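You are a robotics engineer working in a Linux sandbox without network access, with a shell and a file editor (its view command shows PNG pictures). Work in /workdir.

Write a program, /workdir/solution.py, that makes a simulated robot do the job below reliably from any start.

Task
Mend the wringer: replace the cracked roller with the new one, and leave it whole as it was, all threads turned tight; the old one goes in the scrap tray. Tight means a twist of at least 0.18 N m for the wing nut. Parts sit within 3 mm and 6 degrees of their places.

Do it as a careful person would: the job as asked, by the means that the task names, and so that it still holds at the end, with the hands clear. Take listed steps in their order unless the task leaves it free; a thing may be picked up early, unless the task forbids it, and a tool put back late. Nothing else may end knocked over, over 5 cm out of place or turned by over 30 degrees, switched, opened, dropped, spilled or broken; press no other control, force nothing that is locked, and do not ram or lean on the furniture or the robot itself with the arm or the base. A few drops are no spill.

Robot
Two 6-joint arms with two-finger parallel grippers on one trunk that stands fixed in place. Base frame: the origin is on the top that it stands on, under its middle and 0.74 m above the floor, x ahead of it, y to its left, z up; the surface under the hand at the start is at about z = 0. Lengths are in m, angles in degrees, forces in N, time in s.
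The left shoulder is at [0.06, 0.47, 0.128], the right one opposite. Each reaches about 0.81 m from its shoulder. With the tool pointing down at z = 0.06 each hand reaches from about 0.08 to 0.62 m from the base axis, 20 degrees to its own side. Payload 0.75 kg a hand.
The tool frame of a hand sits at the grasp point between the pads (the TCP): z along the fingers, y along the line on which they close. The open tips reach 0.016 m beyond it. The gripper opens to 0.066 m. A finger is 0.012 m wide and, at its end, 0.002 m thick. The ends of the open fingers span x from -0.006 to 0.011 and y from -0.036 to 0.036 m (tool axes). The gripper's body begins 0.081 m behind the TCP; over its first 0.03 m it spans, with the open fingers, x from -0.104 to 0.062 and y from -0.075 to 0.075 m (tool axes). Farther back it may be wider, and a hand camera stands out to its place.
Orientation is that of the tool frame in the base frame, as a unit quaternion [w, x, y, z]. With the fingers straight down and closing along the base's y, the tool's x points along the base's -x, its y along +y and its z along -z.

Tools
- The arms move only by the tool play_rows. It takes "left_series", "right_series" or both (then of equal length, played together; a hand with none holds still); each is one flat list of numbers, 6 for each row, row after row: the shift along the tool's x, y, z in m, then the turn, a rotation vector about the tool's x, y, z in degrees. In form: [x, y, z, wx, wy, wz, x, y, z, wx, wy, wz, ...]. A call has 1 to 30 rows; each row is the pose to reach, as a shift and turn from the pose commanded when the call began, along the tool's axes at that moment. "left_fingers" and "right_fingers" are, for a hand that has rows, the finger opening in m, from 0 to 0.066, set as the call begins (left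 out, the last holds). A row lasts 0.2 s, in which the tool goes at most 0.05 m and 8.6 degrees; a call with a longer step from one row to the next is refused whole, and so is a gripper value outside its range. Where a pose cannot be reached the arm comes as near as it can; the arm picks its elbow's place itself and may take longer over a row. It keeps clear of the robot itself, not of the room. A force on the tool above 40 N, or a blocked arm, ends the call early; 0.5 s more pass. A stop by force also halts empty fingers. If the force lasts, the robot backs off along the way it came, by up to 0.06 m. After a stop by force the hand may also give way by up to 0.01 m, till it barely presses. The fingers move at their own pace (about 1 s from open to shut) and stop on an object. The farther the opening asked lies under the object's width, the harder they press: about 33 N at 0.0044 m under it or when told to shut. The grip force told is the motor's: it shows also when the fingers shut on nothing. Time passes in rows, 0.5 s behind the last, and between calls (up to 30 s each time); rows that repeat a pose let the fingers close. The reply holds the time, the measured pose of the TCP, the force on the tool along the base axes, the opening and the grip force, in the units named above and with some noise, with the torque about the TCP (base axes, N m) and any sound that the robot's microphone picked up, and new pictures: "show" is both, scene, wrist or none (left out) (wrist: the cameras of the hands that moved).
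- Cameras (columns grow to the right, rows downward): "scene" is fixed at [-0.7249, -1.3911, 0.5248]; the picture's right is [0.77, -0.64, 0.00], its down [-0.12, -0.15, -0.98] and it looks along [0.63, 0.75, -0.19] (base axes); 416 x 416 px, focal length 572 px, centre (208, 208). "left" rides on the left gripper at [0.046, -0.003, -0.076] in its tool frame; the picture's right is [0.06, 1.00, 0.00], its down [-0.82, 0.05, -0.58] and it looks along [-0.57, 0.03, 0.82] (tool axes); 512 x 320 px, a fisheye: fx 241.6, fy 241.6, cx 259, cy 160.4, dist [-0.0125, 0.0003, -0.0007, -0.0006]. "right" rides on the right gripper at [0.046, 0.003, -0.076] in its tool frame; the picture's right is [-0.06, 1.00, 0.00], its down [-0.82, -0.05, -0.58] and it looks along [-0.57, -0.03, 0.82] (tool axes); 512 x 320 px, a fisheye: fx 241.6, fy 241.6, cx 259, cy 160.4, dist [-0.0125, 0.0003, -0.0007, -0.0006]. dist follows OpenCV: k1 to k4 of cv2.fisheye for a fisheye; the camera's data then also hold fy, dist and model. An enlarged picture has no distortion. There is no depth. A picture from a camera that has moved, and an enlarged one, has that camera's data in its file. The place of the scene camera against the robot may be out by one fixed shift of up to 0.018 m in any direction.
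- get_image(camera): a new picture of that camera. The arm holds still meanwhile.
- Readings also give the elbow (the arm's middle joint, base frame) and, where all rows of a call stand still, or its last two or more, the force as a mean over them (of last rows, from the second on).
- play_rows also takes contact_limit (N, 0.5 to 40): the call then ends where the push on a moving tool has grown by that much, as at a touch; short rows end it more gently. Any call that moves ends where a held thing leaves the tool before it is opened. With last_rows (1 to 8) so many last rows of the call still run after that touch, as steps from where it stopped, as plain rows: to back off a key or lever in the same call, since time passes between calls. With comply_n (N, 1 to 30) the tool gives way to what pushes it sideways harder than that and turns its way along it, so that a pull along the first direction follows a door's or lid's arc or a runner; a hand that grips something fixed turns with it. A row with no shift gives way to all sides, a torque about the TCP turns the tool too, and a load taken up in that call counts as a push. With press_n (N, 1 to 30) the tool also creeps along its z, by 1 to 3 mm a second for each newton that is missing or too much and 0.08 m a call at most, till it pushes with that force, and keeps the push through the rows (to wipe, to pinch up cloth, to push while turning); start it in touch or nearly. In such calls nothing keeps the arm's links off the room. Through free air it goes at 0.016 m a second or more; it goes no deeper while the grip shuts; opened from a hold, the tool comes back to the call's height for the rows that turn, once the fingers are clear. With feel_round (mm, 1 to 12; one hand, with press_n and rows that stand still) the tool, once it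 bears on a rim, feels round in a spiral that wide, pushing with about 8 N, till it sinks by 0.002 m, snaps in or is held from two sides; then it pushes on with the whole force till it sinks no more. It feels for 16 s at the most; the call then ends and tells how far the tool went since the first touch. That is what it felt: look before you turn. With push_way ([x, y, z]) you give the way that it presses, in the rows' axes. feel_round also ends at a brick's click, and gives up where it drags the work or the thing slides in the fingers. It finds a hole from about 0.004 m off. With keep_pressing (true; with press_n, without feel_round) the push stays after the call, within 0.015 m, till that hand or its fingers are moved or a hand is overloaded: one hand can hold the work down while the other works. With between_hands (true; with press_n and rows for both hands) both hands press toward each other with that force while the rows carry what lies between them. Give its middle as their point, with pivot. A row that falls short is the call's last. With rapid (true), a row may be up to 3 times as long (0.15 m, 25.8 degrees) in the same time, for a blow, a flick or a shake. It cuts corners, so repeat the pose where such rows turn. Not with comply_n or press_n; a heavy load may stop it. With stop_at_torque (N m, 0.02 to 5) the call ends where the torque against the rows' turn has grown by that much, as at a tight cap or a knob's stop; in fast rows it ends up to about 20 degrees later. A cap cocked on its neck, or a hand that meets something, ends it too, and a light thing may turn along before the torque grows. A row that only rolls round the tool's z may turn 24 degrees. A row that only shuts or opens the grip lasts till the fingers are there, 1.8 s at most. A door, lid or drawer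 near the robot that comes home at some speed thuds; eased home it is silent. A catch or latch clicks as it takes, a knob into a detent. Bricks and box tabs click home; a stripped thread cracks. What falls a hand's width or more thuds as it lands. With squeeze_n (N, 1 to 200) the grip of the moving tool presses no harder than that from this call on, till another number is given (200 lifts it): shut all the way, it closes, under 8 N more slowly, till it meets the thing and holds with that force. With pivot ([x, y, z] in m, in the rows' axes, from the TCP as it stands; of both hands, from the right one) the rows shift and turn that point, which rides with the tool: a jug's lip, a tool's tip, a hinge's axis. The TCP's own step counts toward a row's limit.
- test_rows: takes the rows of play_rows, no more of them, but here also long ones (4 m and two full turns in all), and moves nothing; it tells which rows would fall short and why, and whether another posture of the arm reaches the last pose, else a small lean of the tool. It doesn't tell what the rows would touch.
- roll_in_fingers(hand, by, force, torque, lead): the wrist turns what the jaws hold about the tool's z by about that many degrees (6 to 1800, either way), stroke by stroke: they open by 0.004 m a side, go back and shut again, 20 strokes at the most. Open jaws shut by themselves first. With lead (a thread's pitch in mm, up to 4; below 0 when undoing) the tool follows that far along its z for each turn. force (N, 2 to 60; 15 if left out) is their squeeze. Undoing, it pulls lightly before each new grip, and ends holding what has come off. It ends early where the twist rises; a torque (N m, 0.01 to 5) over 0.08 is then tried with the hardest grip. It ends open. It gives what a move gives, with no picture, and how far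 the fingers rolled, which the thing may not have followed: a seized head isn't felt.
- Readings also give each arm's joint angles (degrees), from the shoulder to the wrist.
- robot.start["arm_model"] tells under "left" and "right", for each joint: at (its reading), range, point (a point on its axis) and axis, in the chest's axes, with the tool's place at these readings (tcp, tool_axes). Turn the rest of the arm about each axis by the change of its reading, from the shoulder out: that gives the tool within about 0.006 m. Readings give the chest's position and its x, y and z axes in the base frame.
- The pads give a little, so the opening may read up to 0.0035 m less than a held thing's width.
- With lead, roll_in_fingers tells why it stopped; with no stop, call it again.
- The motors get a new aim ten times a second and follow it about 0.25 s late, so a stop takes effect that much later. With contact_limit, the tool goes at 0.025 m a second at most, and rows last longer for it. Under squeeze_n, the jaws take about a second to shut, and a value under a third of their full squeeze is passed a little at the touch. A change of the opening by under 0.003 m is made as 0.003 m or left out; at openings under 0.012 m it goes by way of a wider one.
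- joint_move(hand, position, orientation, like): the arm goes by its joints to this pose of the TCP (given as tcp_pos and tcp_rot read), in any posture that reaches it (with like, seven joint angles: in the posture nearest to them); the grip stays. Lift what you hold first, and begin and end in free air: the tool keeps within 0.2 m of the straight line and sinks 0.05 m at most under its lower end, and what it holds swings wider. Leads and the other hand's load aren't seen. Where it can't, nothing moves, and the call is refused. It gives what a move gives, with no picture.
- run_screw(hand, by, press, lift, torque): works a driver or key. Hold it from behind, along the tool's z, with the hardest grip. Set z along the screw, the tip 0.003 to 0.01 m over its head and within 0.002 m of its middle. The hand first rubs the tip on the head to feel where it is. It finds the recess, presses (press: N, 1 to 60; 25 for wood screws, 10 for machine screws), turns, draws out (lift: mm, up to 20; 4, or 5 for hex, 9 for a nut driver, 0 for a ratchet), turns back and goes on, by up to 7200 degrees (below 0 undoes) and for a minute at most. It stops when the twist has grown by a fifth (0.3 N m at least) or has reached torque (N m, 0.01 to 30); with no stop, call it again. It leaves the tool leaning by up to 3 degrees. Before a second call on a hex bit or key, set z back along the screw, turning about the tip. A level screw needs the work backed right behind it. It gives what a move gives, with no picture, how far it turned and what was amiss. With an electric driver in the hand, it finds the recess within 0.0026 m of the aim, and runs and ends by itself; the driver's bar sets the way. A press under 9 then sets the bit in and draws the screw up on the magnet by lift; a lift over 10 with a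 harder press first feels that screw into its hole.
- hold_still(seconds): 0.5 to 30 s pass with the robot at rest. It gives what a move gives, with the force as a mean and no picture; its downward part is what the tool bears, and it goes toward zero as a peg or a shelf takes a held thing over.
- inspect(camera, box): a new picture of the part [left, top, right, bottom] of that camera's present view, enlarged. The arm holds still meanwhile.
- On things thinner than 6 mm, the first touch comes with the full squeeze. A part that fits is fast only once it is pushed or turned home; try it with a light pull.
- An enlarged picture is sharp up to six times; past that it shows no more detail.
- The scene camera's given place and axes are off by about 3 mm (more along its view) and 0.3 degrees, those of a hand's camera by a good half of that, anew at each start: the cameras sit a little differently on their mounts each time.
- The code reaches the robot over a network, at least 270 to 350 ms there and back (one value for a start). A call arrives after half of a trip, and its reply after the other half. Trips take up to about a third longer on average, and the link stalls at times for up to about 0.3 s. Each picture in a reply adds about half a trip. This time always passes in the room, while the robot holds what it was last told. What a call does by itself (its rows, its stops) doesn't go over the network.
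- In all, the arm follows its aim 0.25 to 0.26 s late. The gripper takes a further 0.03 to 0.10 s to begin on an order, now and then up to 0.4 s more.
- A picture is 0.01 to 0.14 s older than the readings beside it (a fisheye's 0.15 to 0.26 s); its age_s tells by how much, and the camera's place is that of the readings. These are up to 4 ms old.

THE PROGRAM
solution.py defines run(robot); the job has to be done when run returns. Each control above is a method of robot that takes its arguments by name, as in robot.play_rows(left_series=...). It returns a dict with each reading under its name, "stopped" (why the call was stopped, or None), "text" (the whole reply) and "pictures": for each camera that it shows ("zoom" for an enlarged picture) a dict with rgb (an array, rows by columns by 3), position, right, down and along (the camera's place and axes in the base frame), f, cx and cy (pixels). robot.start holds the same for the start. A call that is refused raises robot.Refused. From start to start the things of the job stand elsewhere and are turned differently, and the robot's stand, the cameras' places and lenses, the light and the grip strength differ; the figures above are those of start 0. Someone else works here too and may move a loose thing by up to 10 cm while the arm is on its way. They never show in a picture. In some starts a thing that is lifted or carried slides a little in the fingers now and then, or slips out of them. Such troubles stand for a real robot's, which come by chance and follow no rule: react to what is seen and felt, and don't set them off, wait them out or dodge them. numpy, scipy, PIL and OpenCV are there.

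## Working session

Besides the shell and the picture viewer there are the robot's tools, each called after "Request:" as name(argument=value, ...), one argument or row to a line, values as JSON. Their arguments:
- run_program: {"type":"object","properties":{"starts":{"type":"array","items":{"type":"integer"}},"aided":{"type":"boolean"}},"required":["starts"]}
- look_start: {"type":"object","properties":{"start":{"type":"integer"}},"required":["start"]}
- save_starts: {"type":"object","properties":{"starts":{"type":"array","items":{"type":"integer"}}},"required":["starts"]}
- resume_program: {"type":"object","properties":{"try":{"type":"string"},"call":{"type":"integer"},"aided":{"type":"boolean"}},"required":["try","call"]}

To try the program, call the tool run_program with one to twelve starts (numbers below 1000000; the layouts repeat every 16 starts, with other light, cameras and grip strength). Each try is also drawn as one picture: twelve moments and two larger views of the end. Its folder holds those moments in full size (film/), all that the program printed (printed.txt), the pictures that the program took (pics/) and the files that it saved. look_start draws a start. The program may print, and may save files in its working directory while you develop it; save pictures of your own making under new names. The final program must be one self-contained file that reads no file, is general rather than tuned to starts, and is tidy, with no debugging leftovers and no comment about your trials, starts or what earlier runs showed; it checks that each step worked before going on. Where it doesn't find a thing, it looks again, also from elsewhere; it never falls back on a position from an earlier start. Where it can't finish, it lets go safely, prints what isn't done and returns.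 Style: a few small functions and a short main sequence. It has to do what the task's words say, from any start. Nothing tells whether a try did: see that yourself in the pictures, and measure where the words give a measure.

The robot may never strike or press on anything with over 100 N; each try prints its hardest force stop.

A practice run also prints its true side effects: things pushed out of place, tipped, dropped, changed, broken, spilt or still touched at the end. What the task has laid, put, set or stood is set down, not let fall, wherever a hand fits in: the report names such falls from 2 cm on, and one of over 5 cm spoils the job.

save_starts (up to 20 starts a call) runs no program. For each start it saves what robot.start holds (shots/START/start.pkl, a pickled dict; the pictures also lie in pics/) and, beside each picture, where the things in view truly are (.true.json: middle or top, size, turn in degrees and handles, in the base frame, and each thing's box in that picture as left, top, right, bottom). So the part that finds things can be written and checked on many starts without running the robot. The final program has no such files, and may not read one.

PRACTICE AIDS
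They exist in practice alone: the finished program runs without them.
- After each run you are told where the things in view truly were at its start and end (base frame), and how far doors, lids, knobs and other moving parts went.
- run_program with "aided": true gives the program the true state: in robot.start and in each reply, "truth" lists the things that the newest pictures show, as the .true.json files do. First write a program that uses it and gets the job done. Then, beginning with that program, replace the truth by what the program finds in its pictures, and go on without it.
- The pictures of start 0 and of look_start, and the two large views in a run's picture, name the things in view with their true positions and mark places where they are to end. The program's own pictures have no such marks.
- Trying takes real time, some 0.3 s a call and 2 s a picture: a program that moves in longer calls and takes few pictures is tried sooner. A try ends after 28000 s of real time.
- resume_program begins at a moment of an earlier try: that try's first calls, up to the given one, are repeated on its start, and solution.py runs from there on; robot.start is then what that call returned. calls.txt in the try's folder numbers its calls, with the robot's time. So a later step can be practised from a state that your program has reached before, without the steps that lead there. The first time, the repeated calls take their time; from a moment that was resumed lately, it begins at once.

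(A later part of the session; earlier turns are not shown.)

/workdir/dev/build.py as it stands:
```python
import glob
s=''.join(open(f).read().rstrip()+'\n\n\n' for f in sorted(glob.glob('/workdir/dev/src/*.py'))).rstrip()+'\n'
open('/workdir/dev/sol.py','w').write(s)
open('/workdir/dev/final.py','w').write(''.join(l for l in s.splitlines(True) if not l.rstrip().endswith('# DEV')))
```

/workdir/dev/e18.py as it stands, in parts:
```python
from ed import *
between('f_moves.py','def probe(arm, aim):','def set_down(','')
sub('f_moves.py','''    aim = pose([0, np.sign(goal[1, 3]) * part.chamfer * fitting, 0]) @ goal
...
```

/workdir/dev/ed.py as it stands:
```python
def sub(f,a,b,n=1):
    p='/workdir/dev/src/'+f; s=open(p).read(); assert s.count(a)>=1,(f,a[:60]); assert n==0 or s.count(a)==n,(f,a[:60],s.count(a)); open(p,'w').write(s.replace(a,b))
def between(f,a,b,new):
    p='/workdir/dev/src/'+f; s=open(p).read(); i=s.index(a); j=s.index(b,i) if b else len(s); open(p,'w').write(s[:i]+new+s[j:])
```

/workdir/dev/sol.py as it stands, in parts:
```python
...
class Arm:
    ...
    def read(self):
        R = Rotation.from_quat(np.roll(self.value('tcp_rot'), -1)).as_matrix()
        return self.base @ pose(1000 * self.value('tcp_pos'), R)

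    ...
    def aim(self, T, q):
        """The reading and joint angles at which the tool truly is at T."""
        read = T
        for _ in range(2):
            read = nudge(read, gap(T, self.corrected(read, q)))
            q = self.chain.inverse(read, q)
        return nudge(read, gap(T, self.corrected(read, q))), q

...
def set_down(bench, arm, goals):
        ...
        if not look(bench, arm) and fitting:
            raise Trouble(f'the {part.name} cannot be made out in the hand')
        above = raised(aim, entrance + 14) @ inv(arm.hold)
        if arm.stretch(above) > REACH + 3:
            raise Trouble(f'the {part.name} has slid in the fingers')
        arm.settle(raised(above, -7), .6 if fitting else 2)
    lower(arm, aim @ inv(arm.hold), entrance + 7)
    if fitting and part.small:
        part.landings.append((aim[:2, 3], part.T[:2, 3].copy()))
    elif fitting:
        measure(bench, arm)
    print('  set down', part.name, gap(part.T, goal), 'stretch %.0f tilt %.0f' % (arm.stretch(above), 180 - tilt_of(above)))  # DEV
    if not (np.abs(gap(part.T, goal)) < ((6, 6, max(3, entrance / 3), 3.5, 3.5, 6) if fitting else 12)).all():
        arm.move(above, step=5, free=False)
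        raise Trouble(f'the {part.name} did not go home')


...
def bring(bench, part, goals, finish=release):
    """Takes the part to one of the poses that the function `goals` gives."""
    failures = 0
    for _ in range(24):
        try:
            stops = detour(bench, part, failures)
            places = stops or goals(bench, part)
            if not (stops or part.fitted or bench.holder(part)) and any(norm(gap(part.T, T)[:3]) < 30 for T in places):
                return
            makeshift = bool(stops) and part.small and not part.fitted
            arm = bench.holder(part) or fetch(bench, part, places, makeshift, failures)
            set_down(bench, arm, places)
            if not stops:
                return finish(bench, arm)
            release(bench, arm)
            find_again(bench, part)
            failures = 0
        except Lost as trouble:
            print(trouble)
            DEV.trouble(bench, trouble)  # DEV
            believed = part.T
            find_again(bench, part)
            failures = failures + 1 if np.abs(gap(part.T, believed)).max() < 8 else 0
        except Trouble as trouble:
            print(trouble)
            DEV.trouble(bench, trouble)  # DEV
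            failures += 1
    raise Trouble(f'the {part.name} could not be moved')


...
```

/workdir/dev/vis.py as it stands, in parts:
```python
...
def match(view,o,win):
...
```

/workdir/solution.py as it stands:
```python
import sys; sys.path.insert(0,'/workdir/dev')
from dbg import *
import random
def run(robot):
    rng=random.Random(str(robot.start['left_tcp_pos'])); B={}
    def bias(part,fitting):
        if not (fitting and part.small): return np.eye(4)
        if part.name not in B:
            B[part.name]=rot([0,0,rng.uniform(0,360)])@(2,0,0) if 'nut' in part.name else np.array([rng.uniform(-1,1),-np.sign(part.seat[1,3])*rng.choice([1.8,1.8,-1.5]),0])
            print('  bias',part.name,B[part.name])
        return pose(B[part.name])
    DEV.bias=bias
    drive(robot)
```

```bash
cd /workdir; cat > dev/t48.py <<'E'
import re,sys,glob,numpy as np
for d in sorted(glob.glob('/workdir/runs/%s*'%sys.argv[1])):
    L=open(d+'/detail.txt').read().splitlines(); B={}; A={}; S={}; low=[]
    for l in L:
        m=re.match(r' +(bias|aim|set down|lower) (.*?) \[(.*?)\]',l)
        if not m: continue
        k,n,v=m.group(1),m.group(2),np.array(m.group(3).split(),float)
        if k=='bias': B[n]=v
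        elif k=='aim': A[n]=v; low=[]
        elif k=='lower': low.append(v)
        elif n in A:
            b=B.get(n,np.zeros(3)); a=A.pop(n)+b[:2]; S.setdefault(n,[]).append('(%.1f,%.1f|%.0f)'%(*(a+low[0][:2]),v[2]))
    for n,s in S.items():
        if len(s)>2: print(d[-8:],n,len(s),' '.join(s))
E
python3 dev/t48.py 031
```

```text
start100 right wing nut 11 (1.7,3.3|4) (1.4,1.2|5) (-0.3,0.7|5) (1.8,0.7|4) (-1.3,2.3|4) (1.6,0.1|4) (1.0,-2.5|4) (-1.6,0.1|5) (3.7,2.2|4) (1.1,4.6|4) (-1.3,-2.5|1)
start101 left wing nut 7 (-0.9,-1.8|5) (-1.2,-0.4|4) (-3.5,-0.5|4) (-2.9,0.8|4) (0.4,0.5|4) (-2.2,-3.6|4) (-1.1,0.5|1)
start103 left wing nut 8 (-0.4,3.0|4) (-0.3,4.6|4) (-1.1,1.8|3) (1.8,3.0|4) (-2.7,4.9|3) (1.3,-0.2|4) (1.0,5.0|4) (-2.2,1.7|0)
start103 right wing nut 9 (-1.0,-1.8|5) (-0.8,-3.7|5) (-2.2,-2.9|5) (-1.5,-5.0|5) (-2.8,-2.4|5) (1.7,-2.1|5) (-2.3,-0.7|4) (-3.3,-4.3|4) (0.3,-1.7|1)
start107 left bearing 15 (-1.1,3.5|22) (-0.5,3.9|22) (0.6,5.1|22) (-1.2,5.2|21) (-0.3,6.2|22) (-2.5,6.2|22) (0.7,6.2|21) (-2.3,6.5|21) (1.4,5.1|23) (-1.7,3.6|22) (0.6,6.7|22) (-2.3,7.0|22) (-3.9,7.7|22) (-1.5,7.0|22) (-3.4,3.6|3)
start107 left wing nut 12 (0.3,-0.3|3) (1.9,-2.5|3) (2.6,-1.9|4) (0.7,-3.2|2) (2.1,1.5|2) (1.4,-4.1|2) (0.4,-1.1|3) (5.1,-2.9|3) (4.4,-2.6|3) (0.8,-0.8|3) (-1.4,-2.4|3) (-0.3,1.1|-1)
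start107 right wing nut 3 (2.0,2.4|5) (-1.1,1.6|5) (1.2,0.2|1)
start110 left bearing 9 (0.1,3.0|21) (-0.6,2.5|23) (-3.5,5.7|22) (-1.4,4.8|21) (-0.4,4.6|22) (0.4,4.4|20) (0.4,3.1|22) (-1.8,6.9|22) (-3.5,1.6|1)
start111 right wing nut 8 (-0.6,2.2|4) (1.1,1.4|4) (-1.7,0.2|4) (-1.8,2.6|4) (0.9,0.7|4) (-2.8,1.9|4) (1.3,3.2|4) (0.9,-1.5|1)
_start98 left wing nut 4 (1.2,2.1|3) (1.0,1.8|2) (0.8,3.9|2) (-2.2,4.8|-1)
_start98 right wing nut 4 (0.9,0.8|5) (1.4,1.6|5) (0.8,1.3|5) (-0.3,0.1|1)
```

```bash
cd /workdir/dev; cat > e19.py <<'E'
from ed import *
sub('f_moves.py','''        part.landings.append((aim[:2, 3], part.T[:2, 3].copy()))
''','''        landing = aim if part.chamfer else part.T  # a chamfer pushes the part off the spot where it came down
        part.landings.append((aim[:2, 3], landing[:2, 3].copy()))
''')
sub('f_moves.py','for _ in range(24):','for _ in range(32):')
E
python3 e19.py && python3 build.py && cp sol.py old/sol31.py && cp final.py old/final31.py && cp final.py ../solution.py; cd ..; grep -c DEV solution.py; grep -n "print(\|open(\|import " solution.py | cut -c1-140; awk 'length>120' solution.py | wc -l; python3 -m pyflakes solution.py 2>&1 | head; python3 -c "import solution"; sed -n 1,30p solution.py
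```

```text
0
8:from contextlib import suppress
9:from functools import lru_cache
10:from itertools import islice, product, takewhile
12:import cv2
13:import numpy as np
14:from numpy.linalg import inv, norm
15:from scipy import ndimage
16:from scipy.linalg import block_diag
17:from scipy.spatial import ConvexHull
18:from scipy.spatial.transform import Rotation
1358:            print(trouble)
1363:            print(trouble)
1613:            print('done:', name)
1616:        print(f'{trouble}; not done:', ', '.join(name for name, *_ in todo))
0
python3.13: No module named pyflakes
"""Mend the wringer: take it apart, scrap the cracked roller, fit the new one, build it up again.

Lengths are in mm and angles in degrees. The world frame is the wringer's: its origin lies on the
table under the wringer's middle, y runs along the rollers away from the handwheel, and z is up.
Things are found by fitting the outlines of their known shapes to the hand cameras' pictures; the
same fits on the wringer's frame calibrate the arms.
"""
from contextlib import suppress
from functools import lru_cache
from itertools import islice, product, takewhile

import cv2
import numpy as np
from numpy.linalg import inv, norm
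from scipy import ndimage
from scipy.linalg import block_diag
from scipy.spatial import ConvexHull
from scipy.spatial.transform import Rotation


class Trouble(Exception):
    """A step did not work."""


class Lost(Trouble):
    """A part is not where it was."""


class Unreachable(Trouble):
    """The joints cannot follow a way, so it was not begun."""
```

```bash
cd /workdir; cat dev/src/a_geometry.py | sed -n 20,104p; cat dev/src/c_vision.py
```

```text
class Trouble(Exception):
    """A step did not work."""


class Lost(Trouble):
    """A part is not where it was."""


class Unreachable(Trouble):
    """The joints cannot follow a way, so it was not begun."""


# ---------------------------------------------------------------- poses

def rot(vector):
    return Rotation.from_rotvec(np.array(vector, float), degrees=True).as_matrix()


def rotvec(R):
    return Rotation.from_matrix(R).as_rotvec(degrees=True)


def pose(position=(0, 0, 0), R=np.eye(3)):
    T = np.eye(4)
    T[:3, :3], T[:3, 3] = R, position
    return T


def from_axes(position, axes):
    """Pose from a position in metres and three rounded axes."""
    U, _, V = np.linalg.svd(np.transpose(axes))
    return pose(np.multiply(position, 1000), U @ V)


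def twist(x):
    return pose(x[:3], rot(x[3:]))


def upright(position, yaw=0):
    return pose(position, rot([0, 0, yaw]))


def down(position, yaw=0, lean=0):
    """Tool pose with the fingers down; its camera looks toward yaw, and lean swings the tips that way."""
    return pose(position, rot([0, 0, yaw]) @ rot([0, 180 - lean, 0]))


def apply(T, points):
    return np.asarray(points) @ T[:3, :3].T + T[:3, 3]


def gap(A, B):
    """Shift and turn from B to A, in world axes."""
    return np.r_[A[:3, 3] - B[:3, 3], rotvec(A[:3, :3] @ B[:3, :3].T)]


def nudge(T, step):
    return pose(T[:3, 3] + step[:3], rot(step[3:]) @ T[:3, :3])


def raised(T, height):
    return pose([0, 0, height]) @ T


def backed(T, distance):
    return T @ pose([0, 0, -distance])


def heading(T):
    return np.degrees(np.arctan2(-T[0, 1], T[1, 1]))


def tilt_of(T):
    return np.degrees(np.arccos(np.clip(T[2, 2], -1, 1)))


def wrap(angle, period=360):
    return (angle + period / 2) % period - period / 2


def unit(v):
    return v / np.maximum(norm(v, axis=-1, keepdims=True), 1e-9)


# ---------------------------------------------------------------- pictures

class View:
    """A picture and its camera; T is the camera's pose."""

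    def __init__(self, picture, base=np.eye(4)):
        self.f = np.array([picture['f'], picture.get('fy', picture['f'])])
        self.centre = np.array([picture['cx'], picture['cy']]) - .5
        self.lens = [*picture['dist'][::-1], 1] if picture.get('model') == 'fisheye' else None
        self.T = base @ from_axes(picture['position'], [picture[k] for k in ('right', 'down', 'along')])
        self.log = np.log(cv2.GaussianBlur(picture['rgb'].astype(np.float32), (0, 0), .7) + 12)
        self.own = []
        self.balance()

    def balance(self):
        """Takes the colour cast out, going by the table."""
        seen, cast = tint(self.log[::4, ::4]).reshape(-1, 3) - COLOURS['table'], np.zeros(3)
        for radius in (.25, .15, .1, .1):
            near = (norm((seen - cast)[:, :2], axis=1) < radius) & (seen[:, 2] > -.7) & (seen[:, 1] - seen[:, 0] > -.17)
            if near.mean() > .08:
                cast = np.median(seen[near], 0)
        self.log -= np.float32([cast[0], 0, cast[1]])

    def project(self, points):
        Q = apply(inv(self.T), points)
        if self.lens is None:
            return self.centre + self.f * Q[..., :2] / np.maximum(Q[..., 2:], .1)
        angle = np.arctan2(norm(Q[..., :2], axis=-1, keepdims=True), Q[..., 2:])
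        return self.centre + self.f * unit(Q[..., :2]) * angle * np.polyval(self.lens, np.minimum(angle, 1.4) ** 2)

    def rays(self, pixels):
        m = (pixels - self.centre) / self.f
        angle = radius = norm(m, axis=-1, keepdims=True)
        for _ in range(4):
            angle = np.arctan(radius) if self.lens is None else radius / np.polyval(self.lens, angle ** 2)
        return np.concatenate([unit(m) * np.sin(angle), np.cos(angle)], -1) @ self.T[:3, :3].T

    def shows(self, pixels):
        inside = ((pixels > 3) & (pixels < np.array(self.log.shape[1::-1]) - 4)).all(-1)
        return inside if self.lens is None else inside & (norm(pixels - self.centre, axis=-1) < 250)


def sample(image, pixels):
    """The image's values at any array of pixel positions."""
    flat = pixels.reshape(-1, 2).astype(np.float32)
    rows = np.pad(flat, ((0, 1000 - len(flat) % 1000), (0, 0))).reshape(-1, 1000, 2)
    values = cv2.remap(image, rows, None, cv2.INTER_LINEAR, borderMode=cv2.BORDER_REPLICATE)
    return values.reshape(-1, *image.shape[2:])[:len(flat)].reshape(pixels.shape[:-1] + image.shape[2:])


def tint(log):
    """Log RGB in the terms of COLOURS."""
    return log @ np.array([[1, 0, 0], [-1, -1, 1], [0, 1, 0]], np.float32)


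def across(view, points, tangents):
    """Pixels of edge points, and the edges' normals in the picture."""
    pixels = view.project(points)
    return pixels, unit(view.project(points + .1 * tangents) - pixels)[:, ::-1] * (-1, 1)


def outline(view, things, others):
    """Visible edge points of the things: points, pixels, normals and the colours on both sides."""
    eye, rows = view.T[:3, 3], []
    for number, (T, solid) in enumerate((thing.T, solid) for thing in things for solid in thing.solids):
        a, b, n1, n2 = (solid.edges @ T[:3, :3].T).transpose(1, 0, 2)
        a, b = a + T[:3, 3], b + T[:3, 3]
        front1, front2 = ((eye - a) * n1).sum(1) > 0, ((eye - a) * n2).sum(1) > 0
        drawn = (front1 != front2) | (front1 & ((n1 * n2).sum(1) < .85))
        length = norm(b - a, axis=1) / norm((a + b) / 2 - eye, axis=1) * view.f[0]
        count = np.minimum(length / 4 + np.arange(len(a)) * .618 % 1, 300).astype(int) * drawn
        edge = np.repeat(np.arange(len(a)), count)
        along = (np.arange(len(edge)) - (np.cumsum(count) - count)[edge] + .5) / count[edge]
        rows.append(np.c_[a[edge] + (b - a)[edge] * along[:, None], unit(b - a)[edge], np.full(len(edge), number)])
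    rows = np.vstack(rows)
    rows = rows[view.shows(view.project(rows[:, :3]))]
    points, owner, scene = rows[:, :3], rows[:, 6], [*things, *others, *view.own]
    pixels, normals = across(view, points, rows[:, 3:6])
    rays = np.vstack([unit(points - eye), view.rays(pixels - 2 * normals), view.rays(pixels + 2 * normals)])
    distance, solid = (x.reshape(3, -1) for x in cast(scene, eye, rays))
    keep = (distance[0] > norm(points - eye, axis=1) - .4) & (solid[1:] == owner).any(0)
    colours = np.array([s.colour for thing in scene for s in thing.solids] + ['table'])
    return points[keep], pixels[keep], normals[keep], colours[solid[1:, keep]]


def find_edges(view, pixels, normals, sides, window):
    """Along each normal, the offset of the best step between the expected colours, and its weight."""
    steps, weights = np.arange(-window - 2.5, window + 2.6, .5), np.array([1, 1, .25])
    line = pixels[:, None] + steps[:, None] * normals[:, None]
    log = sum(sample(view.log, line + k * normals[:, None, ::-1] * (1, -1)) for k in (-1, 0, 1)) / 3
    seen, alike = tint(log) * weights, (sides[0] == sides[1])[:, None]
    before, after = (np.array([COLOURS[c] for c in side]).reshape(-1, 1, 3) * weights for side in sides)
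    change = seen[:, 7:-3] - seen[:, 3:-7]
    score = np.where(alike, np.abs(change[..., 2]), (change * unit(after - before)).sum(2))
    for colour, expected, side in ((seen[:, :-10], before, sides[0]), (seen[:, 10:], after, sides[1])):
        score = score * np.exp(-np.minimum(norm(colour - expected, axis=2), .5) ** 2 / .15 * (side != 'any')[:, None])
    row, best = np.arange(len(pixels)), np.argmax(score * np.exp(-.5 * (steps[5:-5] / window) ** 2), 1)
    weight = np.clip(score[row, best] / .06, 0, 1) * (0 < best) * (best < 4 * window) * np.where(alike[:, 0], .5, 1)
    ramp = np.exp(log[row[:, None], best[:, None] + np.arange(1, 10)])
    rise = (np.diff(ramp, axis=1) * (ramp[:, -1:] - ramp[:, :1])).sum(2)
    rise = np.maximum(rise - .4 * rise.max(1, keepdims=True), 0) + 1e-9
    return steps[best + 5] + rise @ np.arange(-1.75, 2, .5) / rise.sum(1), weight


def solve(residual, x, weight, spread, scale):
    """One robust least-squares step with a prior of zero: the estimate, its information, the residuals."""
    J = np.array([residual(x + e) - residual(x - e) for e in np.eye(len(x)) * .01]).T / .02
    start, step, prior = residual(x), 0 * x, np.diag(np.array(spread, float) ** -2)
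    for width in (3, 2, 1.5, 1, 1, 1):
        k = weight / (1 + ((start + J @ step) / scale / width) ** 2) ** 2 / scale ** 2 / 8
        information = J.T @ (J * k[:, None]) + prior
        step = -np.linalg.solve(information, J.T @ (k * start) + prior @ x)
    return x + step, information, start + J @ step


class Fit:
    """Moves things together, by about `spread` in the axes of `frame`, till their edges match the picture.

    Edges are sought within `reach` pixels. motion: what to apply to the poses; T: the first thing's new pose;
    share: the part of the `count` edge points that matches.
    """

    def __init__(self, view, things, others, frame, spread, reach):
        x, self.motion = np.zeros(6), np.eye(4)
        for window in (w for w in (24, 18, 16, 12, 8, 6, 4, 2.5, 2) if w <= reach):
            points, pixels, normals, sides = outline(view, [t.at(self.motion @ t.T) for t in things], others)
            offset, weight = find_edges(view, pixels, normals, sides, window)
            local = apply(inv(self.motion @ frame), points)

            def residual(x):
                return ((view.project(apply(frame @ twist(x), local)) - pixels) * normals).sum(1) - offset

            x, self.information, miss = solve(residual, x, weight, spread, max(window / 4, .6))
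            self.motion = frame @ twist(x) @ inv(frame)
        borders = sides[0] != sides[1]
        self.count = borders.sum()
        self.share = ((np.abs(miss) < 1) & (weight > .3) & borders).sum() / max(self.count, 20)
        self.T = self.motion @ things[0].T


def finger_shift(view, tool, opening):
    """How far the camera sits off its place on the tool, going by the rims of the open fingers."""
    rim = np.array([[(15, 18.5, -20), (7.8, 2.9, 16)], [(-1.9, 0, 16), (-14.9, 3.6, -20)]]) + (0, opening / 2, 0)
    lines = [(a * (1, s, 1), (b - a) * (1, s, 1), s) for a, b in rim for s in (1, -1)]
    points = np.array([a + d * t for a, d, _ in lines for t in np.linspace(.08, .92, 24)])
    tangents = np.repeat([-s * unit(d) for _, d, s in lines], 24, 0) @ tool[:3, :3].T
    sides, x = np.repeat([['any'], ['finger']], len(points), 1), np.zeros(3)
    for window in (12, 8, 5, 3, 2):
        pixels, normals = across(view, apply(tool, points - x), tangents)
        offset, weight = find_edges(view, pixels, normals, sides, window)

        def residual(x):
            return ((view.project(apply(tool, points - x)) - pixels) * normals).sum(1) - offset

        x = solve(residual, x, weight, [6, 6, 6], max(window / 4, .5))[0]
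    return x


def likeness(view, known):
    """At every second pixel: how far the camera sees, and how like each colour it is, unless a known thing is why."""
    seen, scene = tint(view.log[::2, ::2]), [*known, *view.own]
    misfit = {name: (((seen - colour) * (1, 1, .15)) ** 2).sum(2) for name, colour in COLOURS.items() if name != 'any'}
    least = np.min(list(misfit.values()), 0)
    like = {name: np.exp((least - value) / .012) for name, value in misfit.items()}
    pixels = 2. * np.moveaxis(np.indices(least.shape)[::-1], 0, 2)
    depth, solid = (x.reshape(least.shape) for x in cast(scene, view.T[:3, 3], view.rays(pixels).reshape(-1, 3)))
    depth[~view.shows(pixels) | ((like['finger'] > .9) & (seen[..., 2] < 3.9))] = 0
    floors = np.array([s.floor for thing in scene for s in thing.solids] + [True])[solid]
    like['any'] = (1 - like['table']) * np.where(ndimage.binary_erosion(floors, iterations=2), 1, .6)
    names, new = np.array([s.colour for thing in scene for s in thing.solids] + [''])[solid], 1
    for name in set(names.flat) - {''}:
        new = new * (1 - like[name] * ndimage.binary_dilation(names == name, iterations=2))
    like = {name: np.float32(value * new) for name, value in like.items()}
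    return np.float32(np.minimum(depth, 3000)), {**like, 'none': 1 - like['any']}


def marks(thing):
    """Well spread points just under the thing's surface and on the table round it, and their colours.

    The small parts shine, so any colour but that of what they lie on will do for them.
    """
    solids = [s for s in thing.solids if (thing.small or s.colour not in ('steel', 'label')) and s.extent.min() > .5]
    points = [s.middle + (skin([s], max(norm(s.extent) / 12, 2)) - s.middle) * np.maximum(1 - 3 / s.extent, .4)
              for s in solids]
    colours = np.repeat([s.colour for s in solids], [len(p) for p in points])
    points, above = apply(thing.T, np.vstack(points)), np.array([0, 0, 500])
    first = cast([Thing(solids, thing.T)], above, unit(points - above))[1]
    shown = np.array([s.colour for s in solids])[first] == colours
    points, colours, distance, chosen = points[shown], np.where(thing.small, 'any', colours[shown]), np.inf, [0]
    while len(chosen) < (20 if thing.small else 60):
        distance = np.minimum(distance, norm(points - points[chosen[-1]], axis=1))
        chosen.append(distance.argmax())
    low, high = points.min(0) - 14, points.max(0) + 14
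    ring = [(low + (high - low) * (i / 4, j / 4, 0)) * (1, 1, 0)
            for i, j in product(range(5), repeat=2) if {i, j} & {0, 4}]
    return np.vstack([points[chosen], ring]), [*colours[chosen], *['none' if thing.small else 'table'] * len(ring)]


class Evidence:
    """What several views tell of the colours over a level patch, besides the known things."""
    CELL = 4

    def __init__(self, views, known, centre, reach):
        self.xs, self.ys = (np.arange(c - r, c + r, self.CELL) for c, r in zip(centre, reach))
        self.maps, self.levels, self.height = [(view, *likeness(view, known)) for view in views], {}, centre[2]

    def level(self, z, colour):
        """The evidence for a colour at a height; what no view shows counts a little."""
        if (z, colour) not in self.levels:
            points = np.stack(np.meshgrid(self.xs, self.ys, [self.height + z], indexing='ij'), -1)[:, :, 0]
            total, count = .03, .1
            for view, depth, like in self.maps:
                pixels = view.project(points)
                visible = view.shows(pixels) & (norm(points - view.T[:3, 3], axis=2) < sample(depth, pixels / 2) + 8)
                total, count = total + visible * sample(like[colour], pixels / 2), count + visible
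            self.levels[z, colour] = np.float32(total / count)
        return self.levels[z, colour]

    def at(self, points, colour):
        """The evidence for a colour on the table under the points."""
        return sample(self.level(0, colour), (points[:, 1::-1] - (self.ys[0], self.xs[0])) / self.CELL)

    def score(self, points, colours):
        """For each place on the grid, the mean evidence at the points shifted there."""
        total = 0
        for (x, y, z), colour in zip(points, colours):
            level = self.level(z // 8 * 8 + 4 if z < 48 else z // 16 * 16 + 8, colour)
            total = total + cv2.warpAffine(level, np.c_[np.eye(2), [-y / self.CELL, -x / self.CELL]], level.shape[::-1])
        return total / len(points)

    def best(self, thing, count):
        """The likeliest poses of a thing in each of its rests, with their scores; for a small one, at three places."""
        scores = np.array([[self.score(points @ rot([0, 0, yaw]).T, colours).ravel() for yaw in thing.yaws]
                           for points, colours in (marks(thing.at(rest)) for rest in thing.rests)])
        grid, least, found = np.array(list(product(self.xs, self.ys, [self.height]))), max(.35, scores.max() - .25), []
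        for _ in range(3 if thing.small else 1):
            near = norm(grid - grid[scores.max((0, 1)).argmax()], axis=1) < (30 if thing.small else np.inf)
            for rest, rows in zip(thing.rests, scores[..., near]):
                chosen = []
                for k in np.argsort(-rows.max(1)):
                    T, score = upright(grid[near][rows[k].argmax()], thing.yaws[k]) @ rest, rows[k].max()
                    if len(chosen) < count and score > least and all(np.abs(gap(T, c[0])).max() > 16 for c in chosen):
                        chosen.append((T, score))
                found += chosen
            scores[..., near] = 0
        return found
```

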